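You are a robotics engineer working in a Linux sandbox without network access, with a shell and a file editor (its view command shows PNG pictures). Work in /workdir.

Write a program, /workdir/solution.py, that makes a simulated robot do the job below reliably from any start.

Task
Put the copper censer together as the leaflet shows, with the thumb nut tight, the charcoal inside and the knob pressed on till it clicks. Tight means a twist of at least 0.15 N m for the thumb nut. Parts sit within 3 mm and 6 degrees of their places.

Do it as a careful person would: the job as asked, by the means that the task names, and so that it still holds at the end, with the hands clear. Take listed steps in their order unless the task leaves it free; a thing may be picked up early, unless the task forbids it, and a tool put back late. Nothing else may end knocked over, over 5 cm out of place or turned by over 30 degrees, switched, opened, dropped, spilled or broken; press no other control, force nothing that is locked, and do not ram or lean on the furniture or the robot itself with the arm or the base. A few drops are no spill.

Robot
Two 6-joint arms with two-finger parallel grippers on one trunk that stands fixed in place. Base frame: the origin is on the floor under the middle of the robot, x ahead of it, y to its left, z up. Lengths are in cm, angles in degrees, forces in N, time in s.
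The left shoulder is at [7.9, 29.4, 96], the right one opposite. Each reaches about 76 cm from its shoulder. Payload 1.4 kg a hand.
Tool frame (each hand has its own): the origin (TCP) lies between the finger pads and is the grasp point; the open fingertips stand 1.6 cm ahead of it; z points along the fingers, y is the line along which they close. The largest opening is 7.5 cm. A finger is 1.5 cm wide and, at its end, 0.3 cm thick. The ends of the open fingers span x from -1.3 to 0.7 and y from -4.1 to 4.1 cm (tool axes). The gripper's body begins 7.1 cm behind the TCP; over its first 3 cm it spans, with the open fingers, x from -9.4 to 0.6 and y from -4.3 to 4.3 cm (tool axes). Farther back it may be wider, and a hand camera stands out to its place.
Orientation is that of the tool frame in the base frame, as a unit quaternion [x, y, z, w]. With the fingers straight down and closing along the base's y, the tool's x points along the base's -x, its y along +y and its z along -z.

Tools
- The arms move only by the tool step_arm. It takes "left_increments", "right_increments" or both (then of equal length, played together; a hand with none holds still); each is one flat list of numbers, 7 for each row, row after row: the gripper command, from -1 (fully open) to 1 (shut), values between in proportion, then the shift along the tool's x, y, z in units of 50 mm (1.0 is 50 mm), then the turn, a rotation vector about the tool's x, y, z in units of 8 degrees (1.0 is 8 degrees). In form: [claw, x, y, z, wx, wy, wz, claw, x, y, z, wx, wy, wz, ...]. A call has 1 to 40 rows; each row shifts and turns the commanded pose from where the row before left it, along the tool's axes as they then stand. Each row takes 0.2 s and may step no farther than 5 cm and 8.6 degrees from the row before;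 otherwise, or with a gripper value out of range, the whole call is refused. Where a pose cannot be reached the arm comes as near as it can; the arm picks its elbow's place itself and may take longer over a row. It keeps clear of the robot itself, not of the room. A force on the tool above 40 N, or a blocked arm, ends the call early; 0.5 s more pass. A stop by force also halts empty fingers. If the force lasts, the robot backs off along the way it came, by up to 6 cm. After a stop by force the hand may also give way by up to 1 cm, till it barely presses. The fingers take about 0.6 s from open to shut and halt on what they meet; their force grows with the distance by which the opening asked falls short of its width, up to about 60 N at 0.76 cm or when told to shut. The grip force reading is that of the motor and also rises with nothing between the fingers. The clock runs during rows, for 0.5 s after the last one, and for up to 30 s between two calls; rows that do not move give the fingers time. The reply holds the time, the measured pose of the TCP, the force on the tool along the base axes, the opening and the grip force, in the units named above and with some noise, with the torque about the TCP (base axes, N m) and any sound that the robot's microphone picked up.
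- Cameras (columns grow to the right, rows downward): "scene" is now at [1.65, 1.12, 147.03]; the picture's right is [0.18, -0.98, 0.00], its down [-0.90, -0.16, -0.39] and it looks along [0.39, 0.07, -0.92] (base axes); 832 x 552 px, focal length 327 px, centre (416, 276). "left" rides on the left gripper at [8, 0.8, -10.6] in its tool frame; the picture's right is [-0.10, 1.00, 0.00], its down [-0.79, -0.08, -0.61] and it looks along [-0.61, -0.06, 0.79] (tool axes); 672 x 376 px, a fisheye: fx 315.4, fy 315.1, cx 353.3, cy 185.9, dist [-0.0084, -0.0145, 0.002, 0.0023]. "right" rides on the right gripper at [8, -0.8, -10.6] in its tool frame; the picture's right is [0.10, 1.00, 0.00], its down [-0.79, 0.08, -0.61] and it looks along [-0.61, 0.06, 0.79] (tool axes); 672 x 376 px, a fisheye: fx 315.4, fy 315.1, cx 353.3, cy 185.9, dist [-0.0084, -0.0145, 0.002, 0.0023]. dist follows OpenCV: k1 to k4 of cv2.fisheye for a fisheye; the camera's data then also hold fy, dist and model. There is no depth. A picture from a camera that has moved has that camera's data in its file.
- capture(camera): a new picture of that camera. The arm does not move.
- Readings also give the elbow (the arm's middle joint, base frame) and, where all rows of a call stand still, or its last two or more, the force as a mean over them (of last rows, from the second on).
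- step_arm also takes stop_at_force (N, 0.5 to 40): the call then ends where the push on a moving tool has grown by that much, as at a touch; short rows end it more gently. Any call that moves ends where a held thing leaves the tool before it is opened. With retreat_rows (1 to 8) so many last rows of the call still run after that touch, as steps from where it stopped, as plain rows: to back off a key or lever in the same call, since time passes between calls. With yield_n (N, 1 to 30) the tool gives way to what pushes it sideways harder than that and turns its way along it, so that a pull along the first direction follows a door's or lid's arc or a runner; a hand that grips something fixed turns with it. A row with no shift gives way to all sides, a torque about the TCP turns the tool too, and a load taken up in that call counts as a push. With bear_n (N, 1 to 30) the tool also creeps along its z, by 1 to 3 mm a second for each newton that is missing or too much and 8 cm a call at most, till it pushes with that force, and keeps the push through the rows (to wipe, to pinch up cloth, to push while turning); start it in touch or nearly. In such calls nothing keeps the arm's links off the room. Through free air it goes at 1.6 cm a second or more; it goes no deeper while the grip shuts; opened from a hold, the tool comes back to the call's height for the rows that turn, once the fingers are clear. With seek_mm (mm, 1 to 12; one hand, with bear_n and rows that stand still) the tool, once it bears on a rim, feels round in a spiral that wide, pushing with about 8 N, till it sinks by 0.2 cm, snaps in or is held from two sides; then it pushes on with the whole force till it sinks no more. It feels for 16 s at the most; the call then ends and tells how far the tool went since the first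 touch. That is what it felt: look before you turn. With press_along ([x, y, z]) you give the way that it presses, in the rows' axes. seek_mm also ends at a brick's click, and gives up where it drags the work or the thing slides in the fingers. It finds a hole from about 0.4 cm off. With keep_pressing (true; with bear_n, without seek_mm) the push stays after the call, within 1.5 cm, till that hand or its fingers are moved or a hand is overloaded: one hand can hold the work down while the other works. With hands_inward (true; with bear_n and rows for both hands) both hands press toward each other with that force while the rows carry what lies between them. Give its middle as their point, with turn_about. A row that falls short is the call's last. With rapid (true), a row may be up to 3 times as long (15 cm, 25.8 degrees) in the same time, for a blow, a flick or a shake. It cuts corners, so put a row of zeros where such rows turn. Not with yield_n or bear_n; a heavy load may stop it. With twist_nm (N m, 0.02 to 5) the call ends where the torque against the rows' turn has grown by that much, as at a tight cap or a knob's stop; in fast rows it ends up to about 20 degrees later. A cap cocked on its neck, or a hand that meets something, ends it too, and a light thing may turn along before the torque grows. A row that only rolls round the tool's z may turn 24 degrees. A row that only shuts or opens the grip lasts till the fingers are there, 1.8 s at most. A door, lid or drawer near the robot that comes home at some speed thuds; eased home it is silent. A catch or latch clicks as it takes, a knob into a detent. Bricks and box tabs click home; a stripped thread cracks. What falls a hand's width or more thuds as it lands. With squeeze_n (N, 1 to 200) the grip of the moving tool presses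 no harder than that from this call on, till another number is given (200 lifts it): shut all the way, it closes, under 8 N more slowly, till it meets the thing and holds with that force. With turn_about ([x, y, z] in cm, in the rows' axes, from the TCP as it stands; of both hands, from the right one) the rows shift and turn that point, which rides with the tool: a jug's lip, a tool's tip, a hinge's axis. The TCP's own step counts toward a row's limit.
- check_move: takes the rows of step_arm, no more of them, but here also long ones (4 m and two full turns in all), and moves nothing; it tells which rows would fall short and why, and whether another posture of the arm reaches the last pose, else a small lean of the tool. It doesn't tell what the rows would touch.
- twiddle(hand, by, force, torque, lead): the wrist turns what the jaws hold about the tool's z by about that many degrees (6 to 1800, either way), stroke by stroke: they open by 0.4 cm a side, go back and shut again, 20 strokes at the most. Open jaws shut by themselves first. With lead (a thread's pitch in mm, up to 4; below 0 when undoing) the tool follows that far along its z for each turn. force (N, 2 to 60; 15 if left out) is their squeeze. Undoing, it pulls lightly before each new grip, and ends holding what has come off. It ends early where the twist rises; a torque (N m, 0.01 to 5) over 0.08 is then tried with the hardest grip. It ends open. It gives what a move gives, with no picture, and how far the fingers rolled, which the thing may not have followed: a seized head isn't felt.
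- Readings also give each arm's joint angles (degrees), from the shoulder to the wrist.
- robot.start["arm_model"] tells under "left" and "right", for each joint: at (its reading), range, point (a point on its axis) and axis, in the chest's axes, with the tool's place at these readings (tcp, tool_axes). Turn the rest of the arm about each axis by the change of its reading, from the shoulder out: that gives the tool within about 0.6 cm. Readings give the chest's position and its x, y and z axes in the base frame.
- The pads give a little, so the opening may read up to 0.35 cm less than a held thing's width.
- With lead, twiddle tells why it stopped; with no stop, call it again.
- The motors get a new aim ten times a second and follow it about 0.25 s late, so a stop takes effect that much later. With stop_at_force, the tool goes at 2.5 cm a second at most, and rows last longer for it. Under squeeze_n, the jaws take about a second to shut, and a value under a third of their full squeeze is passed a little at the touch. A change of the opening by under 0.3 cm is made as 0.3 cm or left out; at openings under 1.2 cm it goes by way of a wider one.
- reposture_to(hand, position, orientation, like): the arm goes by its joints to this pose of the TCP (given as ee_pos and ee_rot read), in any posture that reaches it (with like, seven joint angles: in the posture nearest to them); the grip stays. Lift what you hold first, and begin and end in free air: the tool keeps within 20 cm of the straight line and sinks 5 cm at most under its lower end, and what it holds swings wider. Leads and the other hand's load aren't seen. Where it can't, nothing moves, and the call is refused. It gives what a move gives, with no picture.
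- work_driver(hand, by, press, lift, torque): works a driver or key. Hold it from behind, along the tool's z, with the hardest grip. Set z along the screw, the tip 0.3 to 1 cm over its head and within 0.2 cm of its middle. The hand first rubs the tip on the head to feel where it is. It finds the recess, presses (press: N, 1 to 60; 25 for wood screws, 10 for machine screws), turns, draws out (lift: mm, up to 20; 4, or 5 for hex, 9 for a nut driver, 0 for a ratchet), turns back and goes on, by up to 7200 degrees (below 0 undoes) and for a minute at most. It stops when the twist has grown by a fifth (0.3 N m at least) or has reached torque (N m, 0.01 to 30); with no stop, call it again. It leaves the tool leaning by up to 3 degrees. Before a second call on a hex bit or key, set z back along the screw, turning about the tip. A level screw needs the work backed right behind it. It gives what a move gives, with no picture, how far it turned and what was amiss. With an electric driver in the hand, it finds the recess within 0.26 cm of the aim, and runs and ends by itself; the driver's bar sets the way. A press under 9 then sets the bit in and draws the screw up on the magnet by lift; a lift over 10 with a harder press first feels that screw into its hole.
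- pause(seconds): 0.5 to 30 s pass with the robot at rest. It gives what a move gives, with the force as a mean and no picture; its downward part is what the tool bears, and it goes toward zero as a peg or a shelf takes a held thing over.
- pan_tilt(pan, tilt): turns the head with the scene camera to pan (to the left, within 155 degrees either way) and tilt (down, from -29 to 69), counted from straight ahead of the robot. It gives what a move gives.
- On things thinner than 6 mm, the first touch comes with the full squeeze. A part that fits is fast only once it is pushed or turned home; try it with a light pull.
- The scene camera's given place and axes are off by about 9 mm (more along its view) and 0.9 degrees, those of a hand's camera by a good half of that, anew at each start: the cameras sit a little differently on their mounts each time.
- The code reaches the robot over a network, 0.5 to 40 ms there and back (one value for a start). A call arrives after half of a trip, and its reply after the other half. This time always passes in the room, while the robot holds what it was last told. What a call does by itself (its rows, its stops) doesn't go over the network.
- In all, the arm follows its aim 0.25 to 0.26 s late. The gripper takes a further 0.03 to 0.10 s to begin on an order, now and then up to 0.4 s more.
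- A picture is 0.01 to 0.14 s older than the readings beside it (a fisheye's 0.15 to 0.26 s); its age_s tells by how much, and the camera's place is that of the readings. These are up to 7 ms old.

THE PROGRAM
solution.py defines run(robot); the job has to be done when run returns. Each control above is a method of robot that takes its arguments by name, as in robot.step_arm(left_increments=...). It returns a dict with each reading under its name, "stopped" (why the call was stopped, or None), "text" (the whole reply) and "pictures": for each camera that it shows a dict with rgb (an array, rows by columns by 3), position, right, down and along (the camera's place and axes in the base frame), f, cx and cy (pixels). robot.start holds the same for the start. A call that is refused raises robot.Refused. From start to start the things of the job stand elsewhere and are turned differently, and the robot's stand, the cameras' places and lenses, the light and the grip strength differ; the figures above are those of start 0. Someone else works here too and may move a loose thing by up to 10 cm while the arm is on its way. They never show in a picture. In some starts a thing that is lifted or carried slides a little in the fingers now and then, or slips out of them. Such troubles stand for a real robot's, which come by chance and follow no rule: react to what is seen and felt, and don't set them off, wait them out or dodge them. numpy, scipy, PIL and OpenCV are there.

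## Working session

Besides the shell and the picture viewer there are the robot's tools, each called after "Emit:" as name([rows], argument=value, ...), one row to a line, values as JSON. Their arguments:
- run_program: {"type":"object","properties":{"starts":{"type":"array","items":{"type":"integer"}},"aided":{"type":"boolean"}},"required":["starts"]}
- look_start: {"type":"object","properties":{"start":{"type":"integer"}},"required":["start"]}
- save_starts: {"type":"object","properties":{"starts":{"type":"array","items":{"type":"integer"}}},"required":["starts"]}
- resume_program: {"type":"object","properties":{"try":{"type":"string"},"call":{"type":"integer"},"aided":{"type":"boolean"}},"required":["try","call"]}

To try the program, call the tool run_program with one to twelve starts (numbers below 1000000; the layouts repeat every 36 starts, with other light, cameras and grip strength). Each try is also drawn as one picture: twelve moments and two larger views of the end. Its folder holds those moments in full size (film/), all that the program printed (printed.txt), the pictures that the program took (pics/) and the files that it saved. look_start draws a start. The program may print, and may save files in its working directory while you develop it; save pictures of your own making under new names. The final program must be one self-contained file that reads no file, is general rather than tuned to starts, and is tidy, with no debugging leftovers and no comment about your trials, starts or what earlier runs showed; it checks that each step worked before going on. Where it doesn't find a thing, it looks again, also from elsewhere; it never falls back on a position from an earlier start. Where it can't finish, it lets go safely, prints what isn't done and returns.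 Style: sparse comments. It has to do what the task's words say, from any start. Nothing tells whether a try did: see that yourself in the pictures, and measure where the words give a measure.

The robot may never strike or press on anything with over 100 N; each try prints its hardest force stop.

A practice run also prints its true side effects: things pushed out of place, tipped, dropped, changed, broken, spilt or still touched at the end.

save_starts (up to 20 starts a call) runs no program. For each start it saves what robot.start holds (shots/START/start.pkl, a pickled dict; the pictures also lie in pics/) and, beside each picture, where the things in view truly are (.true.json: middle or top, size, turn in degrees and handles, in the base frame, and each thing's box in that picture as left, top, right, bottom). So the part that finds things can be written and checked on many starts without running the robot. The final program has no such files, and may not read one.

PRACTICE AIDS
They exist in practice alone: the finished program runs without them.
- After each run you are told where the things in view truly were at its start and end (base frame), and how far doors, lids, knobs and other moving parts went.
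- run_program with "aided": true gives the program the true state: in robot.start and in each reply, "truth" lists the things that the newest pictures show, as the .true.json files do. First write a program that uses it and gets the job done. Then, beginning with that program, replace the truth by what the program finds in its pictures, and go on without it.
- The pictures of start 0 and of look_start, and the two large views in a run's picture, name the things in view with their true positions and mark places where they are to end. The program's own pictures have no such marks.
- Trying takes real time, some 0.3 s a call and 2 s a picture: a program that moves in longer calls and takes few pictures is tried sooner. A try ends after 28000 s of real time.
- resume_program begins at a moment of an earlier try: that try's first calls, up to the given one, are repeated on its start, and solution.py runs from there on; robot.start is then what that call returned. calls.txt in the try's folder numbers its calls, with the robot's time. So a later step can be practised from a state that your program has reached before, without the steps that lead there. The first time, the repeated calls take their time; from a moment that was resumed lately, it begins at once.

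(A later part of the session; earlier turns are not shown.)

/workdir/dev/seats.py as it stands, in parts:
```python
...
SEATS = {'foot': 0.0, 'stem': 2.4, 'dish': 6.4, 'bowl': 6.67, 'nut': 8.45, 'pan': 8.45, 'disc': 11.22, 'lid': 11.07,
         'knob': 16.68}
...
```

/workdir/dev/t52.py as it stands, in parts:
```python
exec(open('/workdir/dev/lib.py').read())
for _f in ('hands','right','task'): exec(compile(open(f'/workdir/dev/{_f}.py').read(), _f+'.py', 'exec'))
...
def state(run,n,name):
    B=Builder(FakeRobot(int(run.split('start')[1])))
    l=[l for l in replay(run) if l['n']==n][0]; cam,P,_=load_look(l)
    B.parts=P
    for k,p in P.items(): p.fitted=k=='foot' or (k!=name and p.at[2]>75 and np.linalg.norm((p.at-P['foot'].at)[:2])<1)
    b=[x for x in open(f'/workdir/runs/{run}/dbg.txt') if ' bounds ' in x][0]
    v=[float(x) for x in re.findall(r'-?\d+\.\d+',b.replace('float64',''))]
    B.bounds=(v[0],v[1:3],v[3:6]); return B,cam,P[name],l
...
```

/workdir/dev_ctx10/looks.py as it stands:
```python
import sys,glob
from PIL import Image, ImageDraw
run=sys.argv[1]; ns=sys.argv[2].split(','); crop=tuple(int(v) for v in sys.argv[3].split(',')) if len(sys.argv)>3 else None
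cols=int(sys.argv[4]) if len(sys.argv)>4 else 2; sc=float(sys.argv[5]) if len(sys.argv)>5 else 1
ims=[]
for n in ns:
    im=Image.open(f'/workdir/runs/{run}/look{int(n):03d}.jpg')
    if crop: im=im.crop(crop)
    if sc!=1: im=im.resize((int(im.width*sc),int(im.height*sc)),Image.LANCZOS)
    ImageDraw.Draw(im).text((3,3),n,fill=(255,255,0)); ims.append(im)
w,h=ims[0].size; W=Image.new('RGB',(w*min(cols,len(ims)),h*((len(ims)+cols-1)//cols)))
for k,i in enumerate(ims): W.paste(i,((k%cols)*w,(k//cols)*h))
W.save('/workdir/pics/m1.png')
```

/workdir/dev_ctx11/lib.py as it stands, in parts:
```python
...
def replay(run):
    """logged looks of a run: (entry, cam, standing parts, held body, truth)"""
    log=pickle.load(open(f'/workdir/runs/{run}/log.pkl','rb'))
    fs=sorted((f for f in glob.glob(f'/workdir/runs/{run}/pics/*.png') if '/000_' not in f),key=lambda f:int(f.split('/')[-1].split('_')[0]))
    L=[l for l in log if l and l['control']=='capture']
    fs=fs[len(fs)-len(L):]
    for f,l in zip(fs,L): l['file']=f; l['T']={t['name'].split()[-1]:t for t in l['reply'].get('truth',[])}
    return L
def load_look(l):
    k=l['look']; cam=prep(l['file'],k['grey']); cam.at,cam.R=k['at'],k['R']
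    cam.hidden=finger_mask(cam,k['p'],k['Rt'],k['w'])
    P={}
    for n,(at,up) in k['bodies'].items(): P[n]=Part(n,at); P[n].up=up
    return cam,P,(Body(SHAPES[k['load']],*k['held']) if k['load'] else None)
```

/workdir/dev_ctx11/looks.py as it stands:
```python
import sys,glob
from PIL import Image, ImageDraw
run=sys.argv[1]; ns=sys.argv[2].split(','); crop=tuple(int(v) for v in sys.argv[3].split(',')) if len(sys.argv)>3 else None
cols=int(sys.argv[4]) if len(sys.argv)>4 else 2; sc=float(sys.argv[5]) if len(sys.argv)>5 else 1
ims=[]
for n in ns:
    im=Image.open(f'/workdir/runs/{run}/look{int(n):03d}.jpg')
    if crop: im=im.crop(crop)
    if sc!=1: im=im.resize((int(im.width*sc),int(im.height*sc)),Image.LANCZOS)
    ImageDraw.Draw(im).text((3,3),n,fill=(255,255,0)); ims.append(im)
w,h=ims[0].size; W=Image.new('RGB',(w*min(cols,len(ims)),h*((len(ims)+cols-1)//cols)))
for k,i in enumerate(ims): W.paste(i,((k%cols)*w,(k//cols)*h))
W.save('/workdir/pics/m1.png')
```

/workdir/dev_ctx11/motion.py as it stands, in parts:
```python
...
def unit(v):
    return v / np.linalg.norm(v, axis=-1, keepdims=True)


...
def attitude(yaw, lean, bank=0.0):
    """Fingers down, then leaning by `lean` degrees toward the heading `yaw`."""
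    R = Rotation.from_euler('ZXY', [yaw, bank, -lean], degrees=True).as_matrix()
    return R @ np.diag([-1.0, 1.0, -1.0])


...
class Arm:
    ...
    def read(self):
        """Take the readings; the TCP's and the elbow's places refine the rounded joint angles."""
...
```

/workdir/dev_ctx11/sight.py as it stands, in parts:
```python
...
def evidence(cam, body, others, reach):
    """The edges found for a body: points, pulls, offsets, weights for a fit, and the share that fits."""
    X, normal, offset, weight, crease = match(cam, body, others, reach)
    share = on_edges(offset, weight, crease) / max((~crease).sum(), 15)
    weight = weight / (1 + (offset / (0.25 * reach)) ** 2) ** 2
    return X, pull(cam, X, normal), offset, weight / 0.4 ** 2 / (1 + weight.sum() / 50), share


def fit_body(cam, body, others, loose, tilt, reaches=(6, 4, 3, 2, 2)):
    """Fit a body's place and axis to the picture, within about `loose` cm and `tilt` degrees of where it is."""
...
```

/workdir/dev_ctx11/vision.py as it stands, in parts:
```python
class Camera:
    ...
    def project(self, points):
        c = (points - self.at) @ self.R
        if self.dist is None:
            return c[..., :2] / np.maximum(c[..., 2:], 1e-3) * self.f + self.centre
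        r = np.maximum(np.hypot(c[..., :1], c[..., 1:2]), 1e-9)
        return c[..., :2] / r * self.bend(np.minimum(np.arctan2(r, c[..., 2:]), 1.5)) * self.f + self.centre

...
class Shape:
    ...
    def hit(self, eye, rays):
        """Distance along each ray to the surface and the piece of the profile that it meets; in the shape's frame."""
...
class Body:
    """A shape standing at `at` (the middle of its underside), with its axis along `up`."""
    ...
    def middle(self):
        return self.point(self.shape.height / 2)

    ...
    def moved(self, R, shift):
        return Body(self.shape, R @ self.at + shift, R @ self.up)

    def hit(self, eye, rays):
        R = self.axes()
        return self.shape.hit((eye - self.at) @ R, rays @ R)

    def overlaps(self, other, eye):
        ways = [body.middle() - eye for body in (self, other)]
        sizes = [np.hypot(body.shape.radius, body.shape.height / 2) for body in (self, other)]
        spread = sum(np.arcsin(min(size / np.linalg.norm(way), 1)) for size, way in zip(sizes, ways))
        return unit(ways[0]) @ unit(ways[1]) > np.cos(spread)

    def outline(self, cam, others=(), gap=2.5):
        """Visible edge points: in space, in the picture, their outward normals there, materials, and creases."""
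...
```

```bash
cd /workdir; for x in "325 229 234" "328 241 244" "329 386 389" "331 334 338"; do set -- $x; echo == $1; awk -v a=$2 -v b=$3 '$1>=a && $1<=b' runs/048_start$1/dbg.txt | cut -c1-200 | grep -E "search|fit|PICK|MISSED|RETRY"; done; python3 dev/looks.py 048_start325 229,234; sed -n 1,200p dev/sight.py
```

```text
== 325
229    search bowl 0.99 [-0.5   0.06 -0.16] 1.4
229    search pan 0.63 [-0.25  0.07 -0.14] 1.5
229    search disc 1.0 [-0.27 -0.39  0.15] 1.6
229    fit [ 0.17 -0.04 -0.05] [0.69 0.2  0.07] bowl:0.97 pan:1.00 disc:1.00
229 PICK nut (-10, 0, 150, np.float64(1.1594296311847745), array([ 46.94, -29.16,  74.  ]), 0) right
234    search bowl 0.94 [ 0.47  0.37 -0.04] 1.4
234    search nut None [0. 0. 0.] 2.5
234    search pan 1.0 [ 0.89  0.3  -0.47] 1.4
234    search disc None [0. 0. 0.] 1.4
234    search knob 0.37 [0.43 0.53 0.27] 1.4
234    fit [-0.09 -0.06 -0.01] [-0.17  0.65 -0.26] bowl:0.61 pan:1.00
234 RETRY the thumb nut is not where it was
== 328
241    search bowl 0.94 [ 0.07 -0.3   0.17] 1.4
241    search pan 1.0 [-0.36 -0.18  0.1 ] 1.5
241    search disc 1.0 [-0.25 -0.11  0.07] 1.5
241    search lid 0.95 [-0.22 -0.17  0.02] 1.5
241    search knob 0.99 [ 0.23 -0.09  0.18] 1.4
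241    fit [-0.04  0.13 -0.1 ] [-0.33 -0.    0.1 ] bowl:0.67 pan:1.00 disc:1.00 lid:0.92 knob:1.00
241 PICK nut (-14, 0, 15, np.float64(53.03420387913407), array([46.32, 25.04, 74.  ]), 0) left
244    search bowl 0.99 [-0.22  0.32 -0.06] 1.4
244    search nut None [0. 0. 0.] 2.5
244    search pan 1.0 [-0.2  -0.02 -0.04] 1.4
244    search disc 1.0 [-0.09  0.1  -0.11] 1.4
244    search lid 0.96 [ 0.08  0.47 -0.2 ] 1.4
244    search knob 0.96 [-0.11  0.28  0.08] 1.4
244    fit [ 0.06 -0.1  -0.08] [ 0.13  0.2  -0.13] bowl:0.93 pan:1.00 disc:1.00 lid:0.88 knob:1.00
244 RETRY the thumb nut is not where it was
== 329
386    search bowl 0.89 [-0.2   0.02 -0.09] 1.4
386    search pan 1.0 [-0.42 -0.12 -0.34] 1.5
386    search lid 0.94 [-0.07  0.32 -0.2 ] 1.4
386    search knob 0.97 [-0.11 -0.12 -0.12] 1.4
386    fit [ 0.03 -0.07  0.33] [ 0.3   0.03 -0.03] bowl:0.83 pan:1.00 lid:0.93 knob:1.00
386 PICK nut (-14, 0, 90, np.float64(105.37057947961097), array([ 34.94, -19.24,  74.  ]), 0) right
389    search bowl 0.87 [ 0.17  0.02 -0.  ] 1.4
389    search nut None [0. 0. 0.] 2.5
389    search lid None [0. 0. 0.] 1.4
389    search knob None [0. 0. 0.] 1.4
389    fit [-0.03 -0.   -0.12] [ 0.56 -0.58  0.03] bowl:0.56
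389 RETRY the thumb nut is not where it was
== 331
334    search bowl 0.95 [0.12 0.05 0.08] 1.4
334    search pan 1.0 [ 0. -0.  0.] 1.5
334    search disc 1.0 [-0.11 -0.03 -0.05] 1.4
334    search lid 0.99 [-0.18 -0.05 -0.05] 1.4
334    search knob 0.99 [ 0.16 -0.05  0.06] 1.5
334    fit [-0.01 -0.01  0.07] [ 0.04 -0.12  0.07] bowl:0.87 pan:1.00 disc:1.00 lid:0.98 knob:1.00
334 PICK nut (-10, 0, 255, np.float64(55.95141295005975), array([44.16, -7.11, 74.  ]), 0) right
338    search bowl 0.94 [-0.44  0.4  -0.1 ] 1.3
338    search nut None [0. 0. 0.] 2.5
338    search pan None [0. 0. 0.] 1.4
338    search disc 0.0 [-1.26  1.09 -1.36] 1.4
338    search hidden disc
338    search lid 0.73 [-0.47  0.26 -0.2 ] 1.4
338    fit [ 0.02 -0.09  0.08] [ 0.58 -0.97  0.12] bowl:0.92 lid:0.80
338 RETRY the thumb nut is not where it was


def ramp(x, a, b):
    return np.clip((x - a) / (b - a), 0, 1)


def table_colour(cam):
    """The grey of the table's middle, which the other colours are measured against."""
    grid = np.stack(np.meshgrid(np.arange(43, 55, 0.5), np.arange(-20, 20, 0.5), [TABLE]), -1).reshape(1, -1, 3)
    uv = cam.project(grid)
    px = sample(cv2.blur(cam.rgb, (3, 3)), uv)[cam.sees(uv)]
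    px = px[px.mean(1) > 0.6 * np.percentile(px.mean(1), 75)]
    tint = np.log((px[:, 0] + px[:, 1] + 8) / (px[:, 2] + 4))
    return np.median(px[tint <= np.percentile(tint, 50)], 0)


def materials(cam, grey):
    """For each material, a map of how much each pixel looks like it."""
    c = np.log((cv2.GaussianBlur(cam.rgb, (0, 0), 0.7) + 4) / (grey + 4)).astype(np.float32)
    u, v, light = c[..., 0] - c[..., 1], c[..., 1] - c[..., 2], c[..., 1]
    yellow = ramp(v - 1.3 * u, 0.12, 0.32)
    red = ramp(u, 0.14, 0.22) * (1 - yellow)
    shiny = u + 0.25 * light
    smooth = cv2.GaussianBlur(np.dstack([u, v]), (0, 0), 1.0)
    return {'green': ramp(u, -0.035, -0.075) * ramp(v, 0.03, 0.09) * ramp(light, -1.1, -0.8),
            'brass': yellow * ramp(u, 0.0, 0.08),
            'copper': red * ramp(shiny, 0.12, 0.24),
            'wood': red * ramp(shiny, 0.36, 0.22) * ramp(light, -0.25, -0.5),
            'black': ramp(light, -0.65, -0.9) * ramp(u, 0.2, 0.1),
            'light': light, 'red': u,
            'table': ramp(np.abs(smooth[..., 0]), 0.09, 0.05) * ramp(np.abs(smooth[..., 1]), 0.08, 0.05)
            * ramp(light, -0.8, -0.6) * ramp(light, 0.3, 0.2)}


def stuff_along(cam, stuff, pixels):
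    out = np.zeros(pixels.shape[:2], np.float32)
    for material in set(stuff):
        out[stuff == material] = sample(cam.looks[material], pixels[stuff == material])
    return out


def stuff_across(cam, stuff, inner, outer):
    """How much both sides of an edge look like its material.

    Where shadow, sheen or mirrored copper spoil the colour of black and wooden parts, the other side is the measure."""
    (dark, light), (tint, red) = ([sample(cam.looks[key], side) for side in (inner, outer)] for key in ('light', 'red'))
    black, wood = (stuff == 'black')[:, None], (stuff == 'wood')[:, None]
    mirroring = black * ramp(dark, -1.2, -1.6) * ramp(tint, 0.6, 0.45) * ramp(red - tint, 0.08, 0.2)
    sheen = black * ramp(light - dark, 0.2, 0.4) * ramp(np.abs(tint), 0.1, 0.06)
    sheen = (sheen + wood * ramp(tint - red, 0.08, 0.14) * ramp(tint, 0.3, 0.2)) * ramp(dark, -0.3, -0.5)
    alike = np.where(black, ramp(light - dark, 0.4, 0.15), 1)
    inside = np.maximum(stuff_along(cam, stuff, inner), np.maximum(mirroring, sheen))
    return inside, stuff_along(cam, stuff, outer) * alike


def search(cam, bodies, reach, others=(), scales=(1.0,)):
    """Slide the bodies' outline over the picture, up to `reach` cm; gives the best score and the shift in space."""
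    uv, normal, stuff, core = [], [], [], []
    for body in bodies:
        _, at, out, material, crease = body.outline(cam, [b for b in [*bodies, *others] if b is not body])
        uv, normal, stuff = [*uv, *at[~crease]], [*normal, *out[~crease]], [*stuff, *material[~crease]]
        core += list((at[~crease] + cam.project(body.middle())) / 2)
    if len(uv) < 12:
        return None, np.zeros(3)
    uv, normal, stuff, core = (np.array(v)[::1 + len(uv) // 90] for v in (uv, normal, stuff, core))
    middle = np.mean([body.middle() for body in bodies], 0)
    far, centre = np.linalg.norm(middle - cam.at), cam.project(middle)
    pixel = far / cam.f[0]
    band = np.clip(0.14 * max(body.shape.radius for body in bodies) / pixel, 1.5, 4)
    n = min(int(reach / pixel / (0.6 * band)) + 1, 60)
    steps = np.arange(-n, n + 1) * 0.6 * band
    shifts = np.stack(np.meshgrid(steps, steps), -1).reshape(1, -1, 2)
    best = (-1.0, None, None)
    for scale in scales:
        at, deep = (centre + (p - centre) * scale for p in (uv, core))
        inner, outer = stuff_across(cam, stuff, *((at + side * band * normal)[:, None] + shifts for side in (-1, 1)))
        within = stuff_along(cam, stuff, deep[:, None] + shifts)
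        shown = 1 - sample(cam.hidden, at[:, None] + shifts)
        share = 0.25 * (len(bodies) == 1 and bodies[0].shape.solid)
        score = (shown * ((1 - share) * inner + share * within - outer)).sum(0)
        score /= np.maximum(shown.sum(0), 0.45 * len(at))
        if score.max() > best[0]:
            best = (float(score.max()), shifts[0, score.argmax()], scale)
    score, shift, scale = best
    return score, cam.at + cam.rays(centre + shift) * far / scale - middle


def match(cam, body, others, reach):
    """Look across the outline for the picture's edges; gives the points, normals, offsets in pixels and weights."""
    X, uv, normal, stuff, crease = body.outline(cam, others)
    keep = sample(cam.hidden, uv[None])[0] < 0.5 if len(X) else slice(None)
    X, uv, normal, stuff, crease = X[keep], uv[keep], normal[keep], stuff[keep], crease[keep]
    if not len(X):
        return X, normal, np.zeros(0), np.zeros(0), crease
    s = np.arange(-reach - 3, reach + 3.1, 0.5)
    line = uv[:, None] + s[:, None] * normal[:, None]
    beside = normal[:, None, ::-1] * [1, -1]
    colour = sum(sample(cam.rgb, line + k * beside) for k in (-1, 0, 1)) / 3
    change = colour[:, 8:-4] - colour[:, 4:-8]
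    slope = np.linalg.norm(colour[:, 2:] - colour[:, :-2], axis=2)
    slope = cv2.GaussianBlur(slope, (5, 1), 1.0)
    inside, outside = stuff_across(cam, stuff, line[:, 1:-11], line[:, 11:-1])
    fits = np.where(crease[:, None], inside * ramp(-change.sum(2) / (colour[:, 4:-8].sum(2) + 20), 0.03, 0.3),
                    np.clip(inside - outside, 0, 1))
    mid = slope[:, 5:-5]
    peak = (mid >= slope[:, 4:-6]) & (mid > slope[:, 6:-4])
    merit = peak * fits * np.sqrt(mid) * np.exp(-0.5 * (s[6:-6] / reach) ** 2)
    rows, k = np.arange(len(X)), merit.argmax(1)
    a, b, c = (slope[rows, k + 5 + i] for i in (-1, 0, 1))
    offset = s[k + 6] + 0.25 * (a - c) / np.minimum(a - 2 * b + c, -1e-6)
    weight = (merit[rows, k] > 0) * ramp(fits[rows, k], 0.15, 0.6) * ramp(b, 2, 9)
    return X, normal, np.where(weight > 0, offset, 0), weight, crease


def pull(cam, X, normal):
    """How many pixels each edge point moves along its normal for each cm that it moves in space."""
    uv = cam.project(X)
    return np.stack([((cam.project(X + 1e-3 * e) - uv) * normal).sum(1) * 1e3 for e in np.eye(3)], 1)


def on_edges(offset, weight, crease):
    """How many points of an outline lie on an edge of the picture."""
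    return ((weight > 0.05) & (np.abs(offset) < 1.0) & ~crease).sum()


def evidence(cam, body, others, reach):
    """The edges found for a body: points, pulls, offsets, weights for a fit, and the share that fits."""
    X, normal, offset, weight, crease = match(cam, body, others, reach)
    share = on_edges(offset, weight, crease) / max((~crease).sum(), 15)
    weight = weight / (1 + (offset / (0.25 * reach)) ** 2) ** 2
    return X, pull(cam, X, normal), offset, weight / 0.4 ** 2 / (1 + weight.sum() / 50), share


def fit_body(cam, body, others, loose, tilt, reaches=(6, 4, 3, 2, 2)):
    """Fit a body's place and axis to the picture, within about `loose` cm and `tilt` degrees of where it is."""
    prior = np.diag(1 / np.r_[np.ones(3) * loose, np.ones(3) * np.radians(tilt)] ** 2)
    middle, x = body.middle(), np.zeros(6)
    for reach in (*reaches, 0):
        fitted = body.moved(turn(x[3:]), middle + x[:3] - turn(x[3:]) @ middle)
        if reach:
            X, G, offset, weight, share = evidence(cam, fitted, others, reach)
            J = np.c_[G, np.cross(X - middle - x[:3], G)]
            x += np.linalg.solve(J.T @ (J * weight[:, None]) + prior, J.T @ (weight * offset) - prior @ x)
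    return fitted, share


def find_mark(cam, body, reach):
    """Shift a black body to where the picture best shows its round mark; gives the contrast and the shifted body."""
    height, radius, gain, _ = body.shape.mark
    steps = np.arange(-reach, reach, 0.025)
    shifts = np.stack(np.meshgrid(steps, steps, [0]), -1).reshape(-1, 1, 3)
    shifts = shifts[np.linalg.norm(shifts[:, 0], axis=1) < reach]
    blue = np.log(cv2.GaussianBlur(cam.rgb[..., 2], (0, 0), 0.7) + 4)
    centres, around = body.point(height) + shifts, ring(48) @ body.axes().T
    circles = [cam.project(centres + around * (radius + band)) for band in (-0.09, 0.09)]
    shown = 1 - sample(cam.hidden, circles[1])
    contrast = (shown * np.tanh(gain * (sample(blue, circles[0]) - sample(blue, circles[1])))).sum(1)
    contrast /= np.maximum(shown.sum(1), 24)
    return contrast.max(), body.moved(np.eye(3), np.median(shifts[contrast > contrast.max() - 0.01, 0], 0))


def find_propped(cam, pan):
    """The same for the charcoal propped on the pan's rim, which gets the benefit of the doubt."""
    at = np.r_[pan.at[:2], TABLE + SEATS['disc'] + 0.37]
    finds = [find_mark(cam, Body(SHAPES['disc'], at + 0.72 * way, unit(UP - 0.22 * way)), 0.15) for way in ring(16)]
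    contrast, body = max(finds, key=lambda find: find[0])
    return contrast + 0.08, body


def inner_edges(cam, body):
    """How clearly the picture has edges along the circles inside a body's outline, more than just beside them."""
    image, scores = np.log(cv2.GaussianBlur(cam.rgb, (0, 0), 0.7) + 12), [0.0]
    for r, z in np.unique(body.shape.b[body.shape.b[:, 0] > 0.1], axis=0):
        X = body.point(z) + ring(48) @ body.axes().T * r
        uv = cam.project(X)
        normal = unit(np.roll(uv, 1, 0) - np.roll(uv, -1, 0))[:, ::-1] * [1, -1]
        line = uv[:, None] + np.arange(-4.5, 4.6, 1.5)[:, None] * normal[:, None]
        shown = body.hit(cam.at, unit(X - cam.at))[0] > np.linalg.norm(X - cam.at, axis=1) - 0.12
        shown &= (sample(cam.hidden, line) < 0.5).all(1) & cam.sees(uv)
        if r > 0.5:
            shown &= np.isfinite(body.hit(cam.at, cam.rays(line[:, [0, -1]]).reshape(-1, 3))[0]).reshape(-1, 2).all(1)
        colour = sample(image, line)
        steps = np.linalg.norm(colour[:, 2:] - colour[:, :-2], axis=2)
        scores.append((shown * np.tanh(8 * (steps[:, 2] - (steps[:, 0] + steps[:, 4]) / 2))).mean())
    return sum(scores)
```

View /workdir/pics/m1.png

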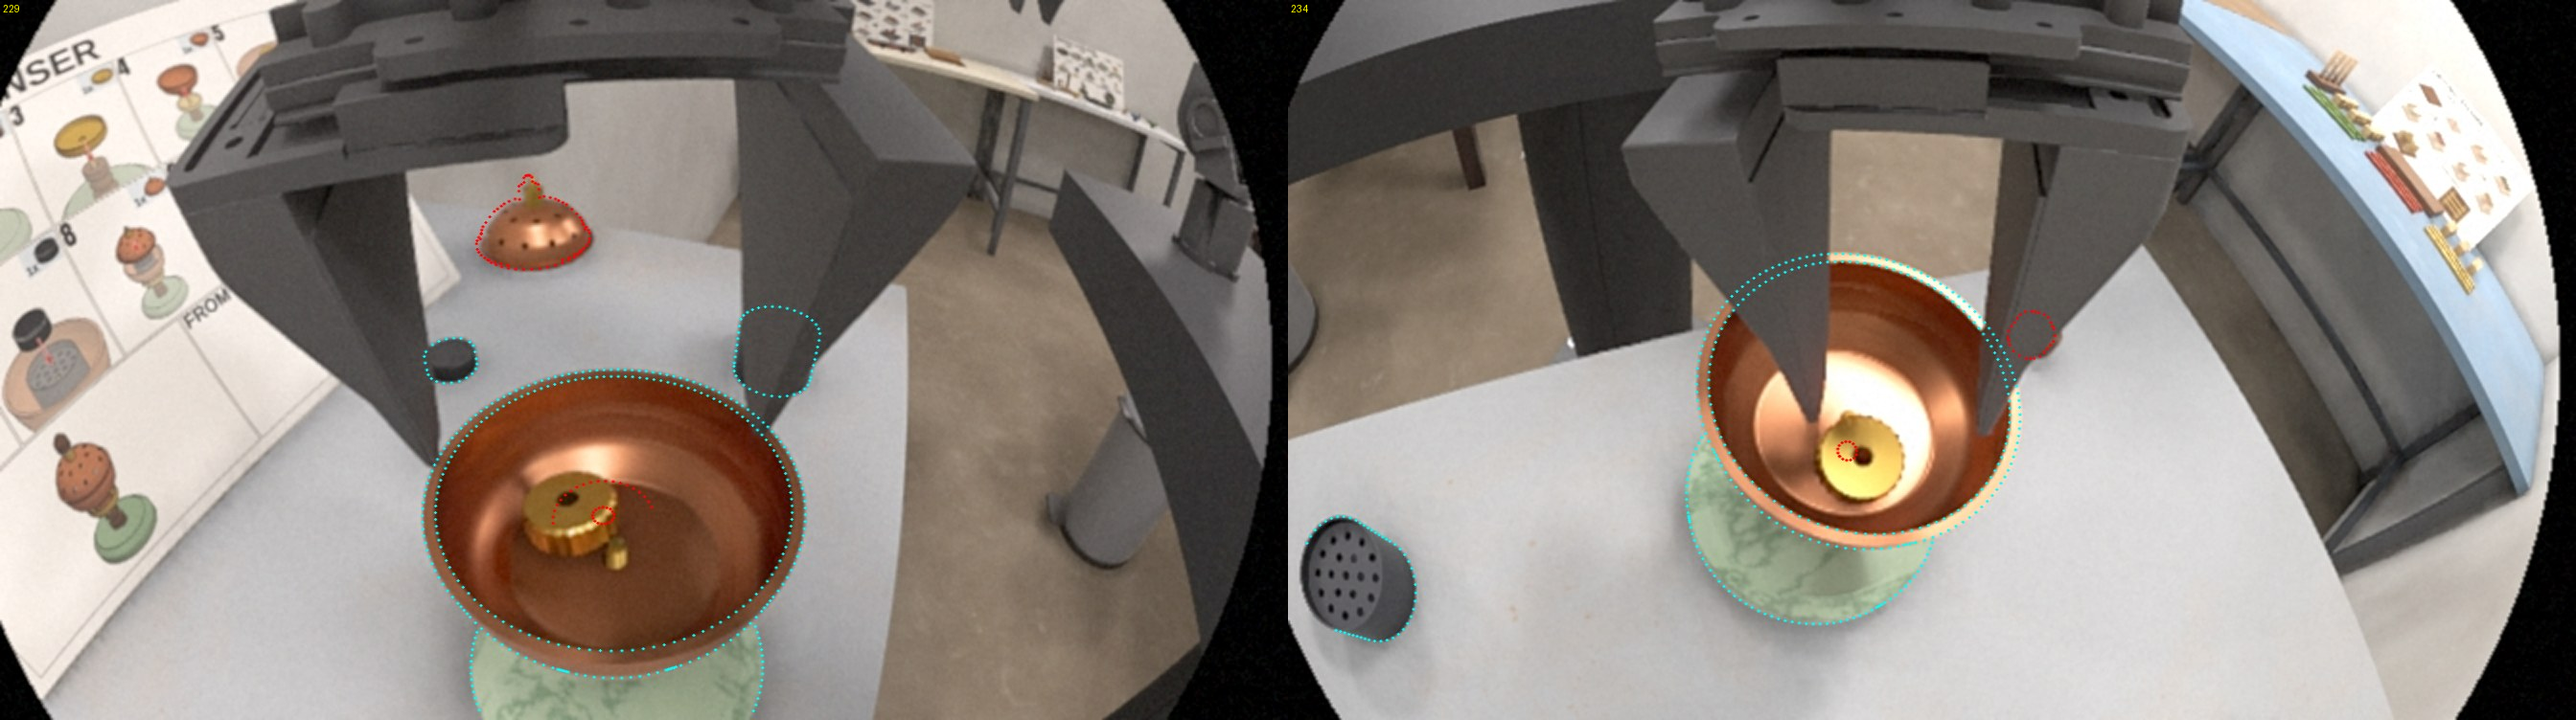

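```bash
cd /workdir; cat dev/survey.py dev/seats.py; cat dev/ed.py
```

```text
def on_level(cam, point, z):
    """Where the ray through a point meets the level z."""
    return cam.at + (point - cam.at) * (z - cam.at[2]) / (point[2] - cam.at[2])


def ring(n):
    angle = np.arange(n) * 2 * np.pi / n
    return np.c_[np.cos(angle), np.sin(angle), 0 * angle]


def table_around(cam, body):
    """The share of the ground round a body that looks like the table."""
    rings = np.stack([np.r_[body.middle()[:2], TABLE] + ring(24) * (body.shape.radius + gap) for gap in (1.2, 2.2)])
    free = np.isinf(body.hit(cam.at, unit(rings.reshape(-1, 3) - cam.at))[0])
    return float(sample(cam.looks['table'], cam.project(rings)).ravel()[free].mean())


def is_known(cam, point, known, leaflet):
    """Tell whether what a picture shows at a point is one of the known bodies, or a drawing on the leaflet."""
    if leaflet is not None and point[0] > leaflet[0] and leaflet[1] - 5 < point[1] < leaflet[2] + 5:
        return True
    rays = unit(point + 0.5 * ring(3) - cam.at)
    return any(np.isfinite(other.hit(cam.at, rays)[0]).sum() > 1 for other in known)


def find_on_table(cam, group, known, leaflet):
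    """How well and where a picture best shows a group of bodies (the first on the table), apart from known things."""
    base = group[0]
    least = 0.75 if base.shape.stuff[0] == 'black' else 0.55 if base.shape.solid else 0.4
    best, half = (least, None), np.mean([b.middle() for b in group], 0) - base.at
    steps = np.arange(-4, 4.1, 0.5)
    tile = np.stack(np.meshgrid(steps, steps, [min(base.shape.height / 2, 2.5)]), -1)[:, :, 0]
    for x in np.arange(25, 78, 7.0):
        for y in np.arange(-56, 57, 7.0):
            at = np.array([x - half[0], y - half[1], base.at[2]])
            uv = cam.project([x, y, TABLE] + tile)
            if (sample(cam.looks[base.shape.stuff[0]], uv) * cam.sees(uv)).sum() < 4:
                continue
            for reach, scales in ((4.0, (1.0,)), (0.8, (0.95, 1.05))):
                score, shift = search(cam, [b.moved(np.eye(3), at - base.at) for b in group], reach, scales=scales)
                at = on_level(cam, at + shift + half, base.at[2] + half[2]) - half
            if score and score > best[0] and not is_known(cam, at + half, known, leaflet):
                score *= ramp(table_around(cam, Body(base.shape, at, base.up)), 0.1, 0.45)
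                best = max(best, (score, at), key=lambda b: b[0])
    return best


def lies(part):
    """The ways in which a part can rest on the table, as headings and tilts."""
    yaws = range(0, 180 if part.name in REVERSIBLE else 360, 30)
    return [(0, 0)] + [(yaw, tilt) for tilt in LIES.get(part.name, ()) for yaw in (yaws if tilt < 180 else [0])]


def in_view(cam, body, others):
    """The share of a body that the picture should show."""
    X = np.vstack([body.middle(), body.middle() + ring(8) * (body.shape.radius + 0.5)])
    uv, far = cam.project(X), np.linalg.norm(X - cam.at, axis=1)
    free = cam.sees(uv, 10) & (sample(cam.hidden, uv[None])[0] < 0.5)
    for other in others:
        free &= other.hit(cam.at, unit(X - cam.at))[0] > far
    return free.mean()


def within(body, other):
    """Tell whether a body would stand inside a larger one."""
    radii = body.shape.radius, other.shape.radius
    return radii[0] < radii[1] and np.linalg.norm(body.middle() - other.middle()) < 0.4 * radii[1] + radii[0] * 1.3


def find_bounds(cam, parts):
    """The table's front edge (x), the span of y that surely is table, and the leaflet's foot (x, least y, most y)."""
    low = min(part.at[1] - part.shape.radius for part in parts)
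    high = max(part.at[1] + part.shape.radius for part in parts)
    xs, ys = np.arange(18, 85, 0.5), np.arange(low - 5, high + 5, 0.5)
    uv = cam.project(np.stack(np.meshgrid(xs, ys, [TABLE], indexing='ij'), -1)[:, :, 0])
    table = sample(cam.looks['table'], uv)[:, np.abs(ys - (low + high) / 2) < 20].mean(1) > 0.8
    front = min([part.at[0] - part.shape.radius for part in parts] + list(xs[table][:1] + 2.0))
    colour = sample(cv2.blur(cam.rgb, (3, 3)), uv) / cam.grey
    paper = (colour.min(2) > 1.05) & (colour[..., 1] > 1.13) & (xs > front + 15)[:, None]
    rows = np.flatnonzero(paper.sum(1) > 40)
    if not len(rows):
        return front, (low, high), (max(part.at[0] + part.shape.radius for part in parts), low, high)
    span = ys[paper[rows[0]:rows[0] + 6].mean(0) > 0.5]
    return front, (low, high), (xs[rows[0]] - 1.0, np.median(span) - 24, np.median(span) + 24)
NAMES = {'foot': 'foot', 'stem': 'stem', 'dish': 'ash dish', 'bowl': 'bowl', 'nut': 'thumb nut', 'pan': 'fire pan',
         'disc': 'charcoal', 'lid': 'lid', 'knob': 'knob'}
BY_SIZE = ('foot', 'lid', 'bowl', 'dish', 'pan', 'stem', 'disc', 'nut', 'knob')

# The height of each part's underside in the finished censer, in the leaflet's order.
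SEATS = {'foot': 0.0, 'stem': 2.4, 'dish': 6.4, 'bowl': 6.67, 'nut': 8.45, 'pan': 8.45, 'disc': 11.22, 'lid': 11.07,
         'knob': 16.68}
SUPPORTS = {'pan': 'bowl', 'disc': 'pan', 'lid': 'bowl', 'knob': 'lid'}
SLACK = {'pan': 0.17, 'disc': 0.19, 'lid': 0.22, 'knob': 0.25}
DEPTHS = {'lid': 0.22, 'knob': 0.35}
THREADED = ('stem', 'dish', 'bowl')
ON_ROD = (*THREADED, 'nut')
ROD, PAN_RIM, BOWL_FLOOR = 9.29, 0.5, 1.79
PITCH, STROKE, TURNING_WIDTH, TIGHT = 0.1, 104, 4.0, 0.15

# The tilts at which a fallen part can come to rest.
LIES = {'stem': (90,), 'dish': (90, 180), 'bowl': (43, 180), 'nut': (90, 180), 'pan': (90, 180), 'disc': (90,),
        'knob': (90,)}
REVERSIBLE = ('stem', 'disc')
ATTEMPTS = 10
def sub(f,a,b):
    f='/workdir/dev/'+f+'.py'; s=open(f).read(); assert s.count(a)==1,(f,s.count(a),a); open(f,'w').write(s.replace(a,b))
def between(f,a,b,new):
    f='/workdir/dev/'+f+'.py'; s=open(f).read(); assert s.count(a)==1,(f,a); i=s.index(a); j=s.index(b,i+1) if b else len(s); open(f,'w').write(s[:i]+new+s[j:])
```

```bash
cd /workdir; sed -n 60,191p dev/vision.py; cat dev/shapes.py | cut -c1-200 | head -40
cat > dev/t55.py <<'E'
__name__='x'
exec(open('/workdir/dev/t52.py').read())
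B,cam,part,l=state('048_start325',234,'nut')
print(part.at,part.up,B.parts['bowl'].at)
print(len(part.outline(cam,[])[0]))
for o in B.parts.values():
    if o is not part: print(o.name,len(part.outline(cam,[o])[0]))
E
python3 dev/t55.py
```

```text
        self.run = unit(self.b - self.a)
        self.normal = np.c_[self.run[:, 1], -self.run[:, 0]]
        self.radius, self.height = np.maximum(self.a, self.b).max(0)
        self.corners = [i for i in np.flatnonzero(joined) if self.run[i] @ self.normal[i + 1] > 0]

    def depth(self, up):
        """How far the shape reaches below the middle of its underside when its axis stands along `up`."""
        return (np.r_[self.a, self.b] @ [np.hypot(up[0], up[1]), -up[2]]).max()

    def hit(self, eye, rays):
        """Distance along each ray to the surface and the piece of the profile that it meets; in the shape's frame."""
        d = rays[:, None, :]
        nr, nz = self.normal.T
        c = (self.normal * self.a).sum(1)
        g0, g1 = c - nz * eye[2], -nz * d[..., 2]
        A = nr ** 2 * (d[..., 0] ** 2 + d[..., 1] ** 2) - g1 ** 2
        B = nr ** 2 * (d[..., 0] * eye[0] + d[..., 1] * eye[1]) - g0 * g1
        C = nr ** 2 * (eye[0] ** 2 + eye[1] ** 2) - g0 ** 2
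        square = np.where(np.abs(nr) < 1e-6, 0, B * B - A * C)
        root = np.sqrt(np.maximum(square, 0))
        best = np.full(A.shape, np.inf)
        for sign in (-1, 1):
            t = (-B + sign * root) / np.where(np.abs(A) < 1e-12, 1e-12, A)
            r = np.hypot(eye[0] + t * d[..., 0], eye[1] + t * d[..., 1]) - self.a[:, 0]
            z = eye[2] + t * d[..., 2] - self.a[:, 1]
            along = r * self.run[:, 0] + z * self.run[:, 1]
            on = (square >= 0) & (t > 0) & (np.abs(r * nr + z * nz) < 1e-4)
            on &= (along >= 0) & (along <= np.linalg.norm(self.b - self.a, axis=1))
            best = np.where(on, np.minimum(best, t), best)
        return best.min(1), best.argmin(1)

    def edges(self, eye, gap):
        """Points where an edge may show, with tangent, outward way, piece of the profile and whether it is a crease."""
        rho, phi0 = max(np.hypot(eye[0], eye[1]), 1e-6), np.arctan2(eye[1], eye[0])
        nr, nz = self.normal.T
        level = nr * self.a[:, 0] - nz * (eye[2] - self.a[:, 1])
        out = []

        def add(r, z, phi, n, circle, i, crease):
            c, s, o = np.cos(phi + phi0), np.sin(phi + phi0), np.ones_like(phi)
            tangent = [-s, c, 0 * o] if circle else [self.run[i, 0] * c, self.run[i, 0] * s, self.run[i, 1] * o]
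            out.append(np.c_[r * c, r * s, z * o, *tangent, n[0] * c, n[0] * s, n[1] * o, i * o, crease * o])

        def around(r):
            n = max(12, int(2 * np.pi * r / gap))
            return (np.arange(n) + 0.5) * 2 * np.pi / n

        for i in self.corners:
            phi = around(self.b[i, 0])
            phi = phi[(nr[i] * rho * np.cos(phi) > level[i]) != (nr[i + 1] * rho * np.cos(phi) > level[i + 1])]
            add(*self.b[i], phi, self.normal[i] + self.normal[i + 1], True, i, False)
        for i in np.flatnonzero((nr > 0.05) & (np.abs(level) < nr * rho)):
            n = int(np.linalg.norm(self.b[i] - self.a[i]) / gap + 0.5)
            r, z = (self.a[i] + (np.arange(n)[:, None] + 0.5) / max(n, 1) * (self.b[i] - self.a[i])).T
            for sign in (-1, 1):
                add(r, z, np.full(n, sign * np.arccos(level[i] / (nr[i] * rho))), self.normal[i], False, i, False)
        for r, z in self.creases:
            add(r, z, around(max(r, 0.6)), (-1, 0), True, np.linalg.norm(self.b - (r, z), axis=1).argmin(), True)
        out = np.vstack(out)
        return out[:, :3], out[:, 3:6], out[:, 6:9], out[:, 9].astype(int), out[:, 10] > 0


class Body:
    """A shape standing at `at` (the middle of its underside), with its axis along `up`."""

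    def __init__(self, shape, at, up=UP):
        self.shape, self.at, self.up = shape, np.array(at, float), unit(np.array(up, float))

    def axes(self):
        x = unit(np.cross([0.0, 1.0, 0.0] if abs(self.up[1]) < 0.9 else UP, self.up))
        return np.c_[x, np.cross(self.up, x), self.up]

    def point(self, height):
        return self.at + height * self.up

    def middle(self):
        return self.point(self.shape.height / 2)

    def top(self):
        return self.at[2] + self.shape.depth(-self.up)

    def tilt(self):
        return np.degrees(np.arctan2(np.hypot(self.up[0], self.up[1]), self.up[2]))

    def heading(self):
        """The heading of a hand that leans as the body does."""
        return np.degrees(np.arctan2(-self.up[1], -self.up[0]))

    def moved(self, R, shift):
        return Body(self.shape, R @ self.at + shift, R @ self.up)

    def hit(self, eye, rays):
        R = self.axes()
        return self.shape.hit((eye - self.at) @ R, rays @ R)

    def overlaps(self, other, eye):
        ways = [body.middle() - eye for body in (self, other)]
        sizes = [np.hypot(body.shape.radius, body.shape.height / 2) for body in (self, other)]
        spread = sum(np.arcsin(min(size / np.linalg.norm(way), 1)) for size, way in zip(sizes, ways))
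        return unit(ways[0]) @ unit(ways[1]) > np.cos(spread)

    def outline(self, cam, others=(), gap=2.5):
        """Visible edge points: in space, in the picture, their outward normals there, materials, and creases."""
        R = self.axes()
        pixel = np.linalg.norm(self.middle() - cam.at) / cam.f[0]
        X, tangent, way, piece, crease = self.shape.edges((cam.at - self.at) @ R, gap * pixel)
        X, tangent, way = X @ R.T + self.at, tangent @ R.T, way @ R.T
        far = np.linalg.norm(X - cam.at, axis=1)
        out = unit(np.cross(tangent, X - cam.at))
        out *= np.where((out * way).sum(1) < 0, -1, 1)[:, None]
        keep = self.hit(cam.at, unit(X - cam.at + out * 0.004 * ~crease[:, None]))[0] > far - 0.12
        behind, what = self.hit(cam.at, unit(X + 1.5 * pixel * out - cam.at))
        stuff = self.shape.stuff[piece]
        keep &= crease | np.isinf(behind) | (self.shape.stuff[what] != stuff)
        for other in filter(lambda other: self.overlaps(other, cam.at), others):
            for step in (-2, 2):
                behind, what = other.hit(cam.at, unit(X + step * pixel * out - cam.at))
                keep &= behind > far
                if step > 0:
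                    keep &= crease | np.isinf(behind) | (other.shape.stuff[what] != stuff)
        uv = cam.project(X)
        along = unit(cam.project(X + 0.01 * tangent) - uv + 1e-12)
        normal = np.c_[along[:, 1], -along[:, 0]]
        normal *= np.sign(((cam.project(X + 0.01 * out) - uv) * normal).sum(1))[:, None]
        keep &= cam.sees(uv)
        return X[keep], uv[keep], normal[keep], stuff[keep], crease[keep]


def resting(shape, place, yaw, tilt):
    """A tipped shape that touches the table, with its middle over a place."""
    up = tipping(yaw, tilt) @ UP
    return Body(shape, np.r_[place[:2] - up[:2] * shape.height / 2, TABLE + shape.depth(up)], up)


# A circle on a black part: a gain (below 0 where its inside is the darker) and the least contrast that shows it.
Mark = namedtuple('Mark', 'height radius gain contrast')
SHAPES = {
    'foot': Shape(('green', [(0, 0), (5.29, 0), (5.59, 0.31), (5.59, 1.56), (4.89, 2.24), (3.6, 2.4), (0.29, 2.4)]),
                  ('brass', [(0.29, 2.4), (0.29, 9.11), (0.19, 9.29), (0, 9.29)]), solid=False),
    'stem': Shape(('wood', [(0.36, 0), (1.39, 0), (1.39, 0.84), (0.98, 1.28), (1.27, 1.87), (1.27, 2.08), (0.98, 2.65),
                            (1.4, 3.12), (1.4, 3.97), (0.36, 3.97), (0.36, 0)]), creases=[(0.36, 3.97)]),
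    'dish': Shape(('brass', [(1, 0), (2.76, 0), (2.8, 1.18), (2.63, 1.18), (2.59, 0.22), (0.31, 0.22), (0.31, 0),
                             (1, 0)])),
    'bowl': Shape(('copper', [(0.28, 0), (1.65, 0), (1.65, 0.3), (1.5, 0.3), (1.5, 1.6), (3.05, 1.6), (4.12, 2.55),
                              (4.66, 3.94), (4.84, 4.96), (4.5, 4.96), (4.41, 3.94), (3.95, 2.75), (2.95, 1.79),
                              (0.28, 1.79), (0.28, 0)]), creases=[(4.5, 4.96), (0.28, 1.79)]),
    'nut': Shape(('brass', [(0.29, 0), (0.93, 0), (0.93, 0.49), (1.37, 0.49), (1.37, 1.25), (1.24, 1.38), (0.29, 1.38),
                            (0.29, 0)]), creases=[(0.29, 1.38)]),
    'pan': Shape(('black', [(0, 2.57), (2.3, 2.57), (2.3, 0), (2.48, 0), (2.47, 3.27), (2.3, 3.27), (2.3, 2.77),
                            (0, 2.77)]), mark=Mark(3.3, 2.3, -4, 0.4)),
    'disc': Shape(('black', [(0, 0), (1.55, 0), (1.64, 0.09), (1.64, 1.19), (1.55, 1.28), (0, 1.28)]),
                  mark=Mark(1.12, 1.63, 8, 0.7)),
    'lid': Shape(('copper', [(0, 0), (4.46, 0), (4.46, 0.56), (4.94, 0.56), (4.94, 0.78), (4.65, 0.78), (4.36, 1.9),
                             (3.5, 2.98), (2.65, 3.62), (0.84, 4.1)]),
                 ('brass', [(0.84, 4.1), (0.84, 5.57), (0.35, 5.57), (0.35, 6.32), (0.23, 6.47), (0, 6.47)])),
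    'knob': Shape(('wood', [(0, 0), (1.01, 0), (1.23, 0.37), (1.23, 1.62), (0.56, 2.42), (0, 2.5)])),
}
[42.71  3.67 82.63] [ 0.17 -0.08  0.98] [41.65  4.35 80.67]
96
foot 95
stem 96
dish 27
bowl 96
pan 96
disc 96
lid 96
knob 96
```

```bash
cd /workdir; cat dev/dbg.py; grep -n -A22 "def replay" dev/lib.py; grep -n -A16 "def load_look" dev/lib.py; ls runs | cut -d_ -f1 | uniq -c | tail -12
```

```text
import pickle, time
np.set_printoptions(precision=2, suppress=True, linewidth=200)
LOG = []
TRUTH = {}
_call = Link.call
def _logged(self, control, **k):
    r = _call(self, control, **k)
    LOG.append(dict(n=len(LOG)+1, control=control, args=k, reply={a: b for a, b in r.items() if a != 'pictures'},
                    arms={a.name: dict(q=a.q.copy(), aim=a.aim.copy(), p=a.p.copy(), R=a.R.copy(), w=a.width, sag=a.sag.copy()) for a in self.arms}))
    extra = {a: b for a, b in r.items() if a not in self.robot.start and a not in ('taken', 'truth', 'pictures', 'text', 'stopped') and 'allow a turn' not in a and 'mean force' not in a and a != 'stops so far' and not a.startswith('stopped in')}
    if r.get('stopped') or extra: dbg('  !', control, r.get('stopped'), extra)
    if r.get('truth'):
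        TRUTH.clear(); TRUTH.update(truth(r))
    return r
Link.call = _logged
def savelog(): pickle.dump(LOG, open('log.pkl', 'wb'))
def truth(r): return {t['name'].split()[-1]: t for t in r['truth']}
_F = open('dbg.txt', 'w')
def dbg(*a): print(len(LOG), *a, file=_F, flush=True)
def true_at(n): t = TRUTH[n]; return np.r_[t['centre'][:2], t['foot_top_z'][0]]
def dbg_look(bench, arm, cam, seen):
    bodies = list(seen) + ([arm.held()] if arm.load else [])
    LOG[-1]['look'] = dict(at=cam.at, R=cam.R, grey=arm.grey, p=arm.p, Rt=arm.R, w=arm.width, load=arm.load and arm.load.name,
        bodies={q.name: (q.at.copy(), q.up.copy()) for q in bench.standing()}, held=arm.load and (arm.held().at, arm.held().up), seen=[q.name for q in seen])
    msg = ''
    if arm.load and arm.load.name in TRUTH:
        n = arm.load.name; b = arm.held(); t = TRUTH[n]
        e = b.point(b.shape.height/2) - t['centre']
        msg = f"held {n} at {b.at} up {np.degrees(b.up[:2])} tilt {np.degrees(np.arccos(min(b.up[2],1))):.1f}/{t['tilt']} err {e}"
        if n != 'foot' and 'foot' in TRUTH: msg += f" rel-foot est {b.at[:2]-bench.parts['foot'].at[:2]} err {e[:2]-(bench.parts['foot'].at-true_at('foot'))[:2]}"
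    dbg('LOOK', arm.name, 'p', arm.p, 'shift', arm.shift, 'twist', np.degrees(arm.twist), ' '.join(f"{q.name}{(q.at-true_at(q.name))[:2]}" if q.name in TRUTH else q.name for q in seen), msg)
    im = (255*(cam.rgb/255)**.75).astype(np.uint8); im = cv2.resize(im, None, fx=2, fy=2, interpolation=cv2.INTER_CUBIC)
    allb = bench.standing() + bodies[len(seen):]
    for b in allb:
        if unit(b.at-cam.at) @ cam.R[:, 2] < .4: continue
        col = (255, 0, 255) if b not in bench.standing() else (0, 255, 255) if b in seen else (255, 0, 0)
        for u in b.outline(cam, [o for o in allb if o is not b], 4)[1]:
            cv2.circle(im, tuple(int(v*16) for v in u*2+.5), 14, col, -1, cv2.LINE_AA, 4)
    cv2.imwrite(f'look{len(LOG):03d}.jpg', im[::-1, ::-1, ::-1], [cv2.IMWRITE_JPEG_QUALITY, 88])
def tell(n, base):
    if n not in TRUTH or base not in TRUTH: return ''
    t, b = TRUTH[n], TRUTH[base]
    return f"TRUE {n} off {np.subtract(t['centre'][:2], b['centre'][:2]).round(2)} z {t['centre'][2] - SHAPES[n].height / 2 - TABLE - SEATS[n]:.2f} tilt {t['tilt']} rel {(t['yaw'] - b['yaw']) % 360:.0f} base yaw {b['yaw']:.0f}"
73:def replay(run):
74-    """logged looks of a run: (entry, cam, standing parts, held body, truth)"""
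75-    log=pickle.load(open(f'/workdir/runs/{run}/log.pkl','rb'))
76-    fs=sorted((f for f in glob.glob(f'/workdir/runs/{run}/pics/*.png') if '/000_' not in f),key=lambda f:int(f.split('/')[-1].split('_')[0]))
77-    L=[l for l in log if l and l['control']=='capture']
78-    fs=fs[len(fs)-len(L):]
79-    for f,l in zip(fs,L): l['file']=f; l['T']={t['name'].split()[-1]:t for t in l['reply'].get('truth',[])}
80-    return L
81-def load_look(l):
82-    k=l['look']; cam=prep(l['file'],k['grey']); cam.at,cam.R=k['at'],k['R']
83-    cam.hidden=finger_mask(cam,k['p'],k['Rt'],k['w'])
84-    P={}
85-    for n,(at,up) in k['bodies'].items(): P[n]=Part(n,at); P[n].up=up
86-    return cam,P,(Body(SHAPES[k['load']],*k['held']) if k['load'] else None)
81:def load_look(l):
82-    k=l['look']; cam=prep(l['file'],k['grey']); cam.at,cam.R=k['at'],k['R']
83-    cam.hidden=finger_mask(cam,k['p'],k['Rt'],k['w'])
84-    P={}
85-    for n,(at,up) in k['bodies'].items(): P[n]=Part(n,at); P[n].up=up
86-    return cam,P,(Body(SHAPES[k['load']],*k['held']) if k['load'] else None)
     12 037
      1 038
      1 039
     12 040
      1 041
      1 042
      1 043
     12 044
     12 045
     12 046
     12 047
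      8 048
```

```bash
cd /workdir; cp -r dev dev_ctx12; cat > dev/t56.py <<'E'
exec(open('/workdir/dev/lib.py').read())
import inspect as I, sys
old=Body.outline
src=open('/workdir/dev/vision.py').read()
a=src.index('    def outline'); b=src.index('\n\ndef resting')
s=src[a:b]
i=s.index('        for other in filter'); j=s.index('        uv = cam.project(X)')
s=s[:i]+'''        alike = np.isfinite(behind) & (self.shape.stuff[what] == stuff)
        for other in filter(lambda other: self.overlaps(other, cam.at), others):
            keep &= other.hit(cam.at, unit(X - 2 * pixel * out - cam.at))[0] > far
            depth, what = other.hit(cam.at, unit(X + 2 * pixel * out - cam.at))
            keep &= depth > far
            alike, behind = np.where(depth < behind, other.shape.stuff[what] == stuff, alike), np.minimum(depth, behind)
        keep &= crease | ~alike
'''+s[j:]
s=s.replace("        keep &= crease | np.isinf(behind) | (self.shape.stuff[what] != stuff)\n","")
import textwrap; exec(textwrap.dedent(s)); new=outline
def stackfit(cam,stack,front):
    x=np.zeros(3); sh=[]
    for reach in (4,3,2,2):
        H=np.diag([1/.3**2]*3); g=-H@x; bs=[b.moved(np.eye(3),x) for b in stack]; sh=[]
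        for b in bs:
            X,G,o,w,s=evidence(cam,b,[c for c in bs if c is not b]+front,reach)
            H=H+G.T@(G*w[:,None]); g=g+G.T@(w*o); sh.append((s,len(X)+1e-6))
        x=x+np.linalg.solve(H,g)
    sh=np.array(sh); return x,np.average(sh[:,0],weights=sh[:,1])
res={}
for run in sorted(os.listdir('/workdir/runs')):
    if run[:3] not in ('040','044'): continue
    seen={}
    for l in replay(run):
        k=l.get('look')
        if not k or k['load'] not in ('nut','knob','lid','stem','dish') or k['load'] not in l['T'] or 'foot' not in l['T'] or 'foot' not in k['bodies']: continue
        n=k['load']; off=k['held'][0]-k['bodies']['foot'][0]
        if np.hypot(*off[:2])>1 or off[2]>SEATS[n]+(9 if n in ('stem','dish') else 3.2) or seen.get(n,0)>=2: continue
        seen[n]=seen.get(n,0)+1
        cam,P,held=load_look(l)
        stack=[p for p in P.values() if np.linalg.norm((p.at-P['foot'].at)[:2])<1]
        t=np.subtract(l['T'][n]['centre'],l['T']['foot']['centre'])[:2]
        row=[]; ax=attitude(np.degrees(np.arctan2(*(held.at-cam.at)[1::-1])),0)[:2,:2]
        for f in (old,new):
            Body.outline=f
            x,sh=stackfit(cam,stack,[held])
            h,s=fit_body(cam,held,stack,0.1,1.5)
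            row+=[*((held.middle()-P['foot'].at-x)[:2]-t)@ax,*((h.middle()-P['foot'].at-x)[:2]-t)@ax,sh,s,len(held.outline(cam,stack)[0])]
        res.setdefault(n,[]).append(row)
for n,r in res.items():
    r=np.array(r); print(n,len(r)); print(' mean',r.mean(0)[:7],'|',r.mean(0)[7:]); print(' sd  ',r.std(0)[:7],'|',r.std(0)[7:])
E
time python3 dev/t56.py
```

```text
stem 48
 mean [  0.12   0.     0.13   0.     0.92   0.98 173.4 ] | [  0.12   0.     0.13   0.     0.92   0.98 173.4 ]
 sd   [0.06 0.05 0.06 0.04 0.03 0.03 6.59] | [0.06 0.05 0.06 0.04 0.03 0.03 6.59]
dish 48
 mean [  0.03   0.01   0.09   0.01   0.91   0.84 182.96] | [  0.03   0.01   0.09   0.01   0.91   0.84 182.96]
 sd   [0.1  0.06 0.11 0.06 0.03 0.04 7.02] | [0.1  0.06 0.11 0.06 0.03 0.04 7.02]
nut 25
 mean [ -0.1    0.02  -0.08   0.02   0.82   0.92 101.52] | [ -0.1    0.02  -0.09   0.02   0.81   0.88 121.92]
 sd   [0.06 0.06 0.06 0.05 0.05 0.08 8.21] | [0.06 0.06 0.06 0.05 0.05 0.09 6.71]
lid 44
 mean [  0.05  -0.03   0.06  -0.04   0.84   0.9  256.5 ] | [  0.05  -0.03   0.06  -0.04   0.84   0.9  262.82]
 sd   [ 0.1   0.08  0.1   0.08  0.16  0.04 18.86] | [ 0.1   0.08  0.1   0.08  0.16  0.04 18.57]
knob 44
 mean [  0.03  -0.04   0.07  -0.04   0.91   0.92 102.95] | [  0.03  -0.04   0.07  -0.04   0.91   0.92 102.95]
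 sd   [0.12 0.11 0.11 0.11 0.03 0.07 4.44] | [0.12 0.11 0.11 0.11 0.03 0.07 4.44]
real	1m12.162s
user	1m10.070s
sys	0m0.238s
```

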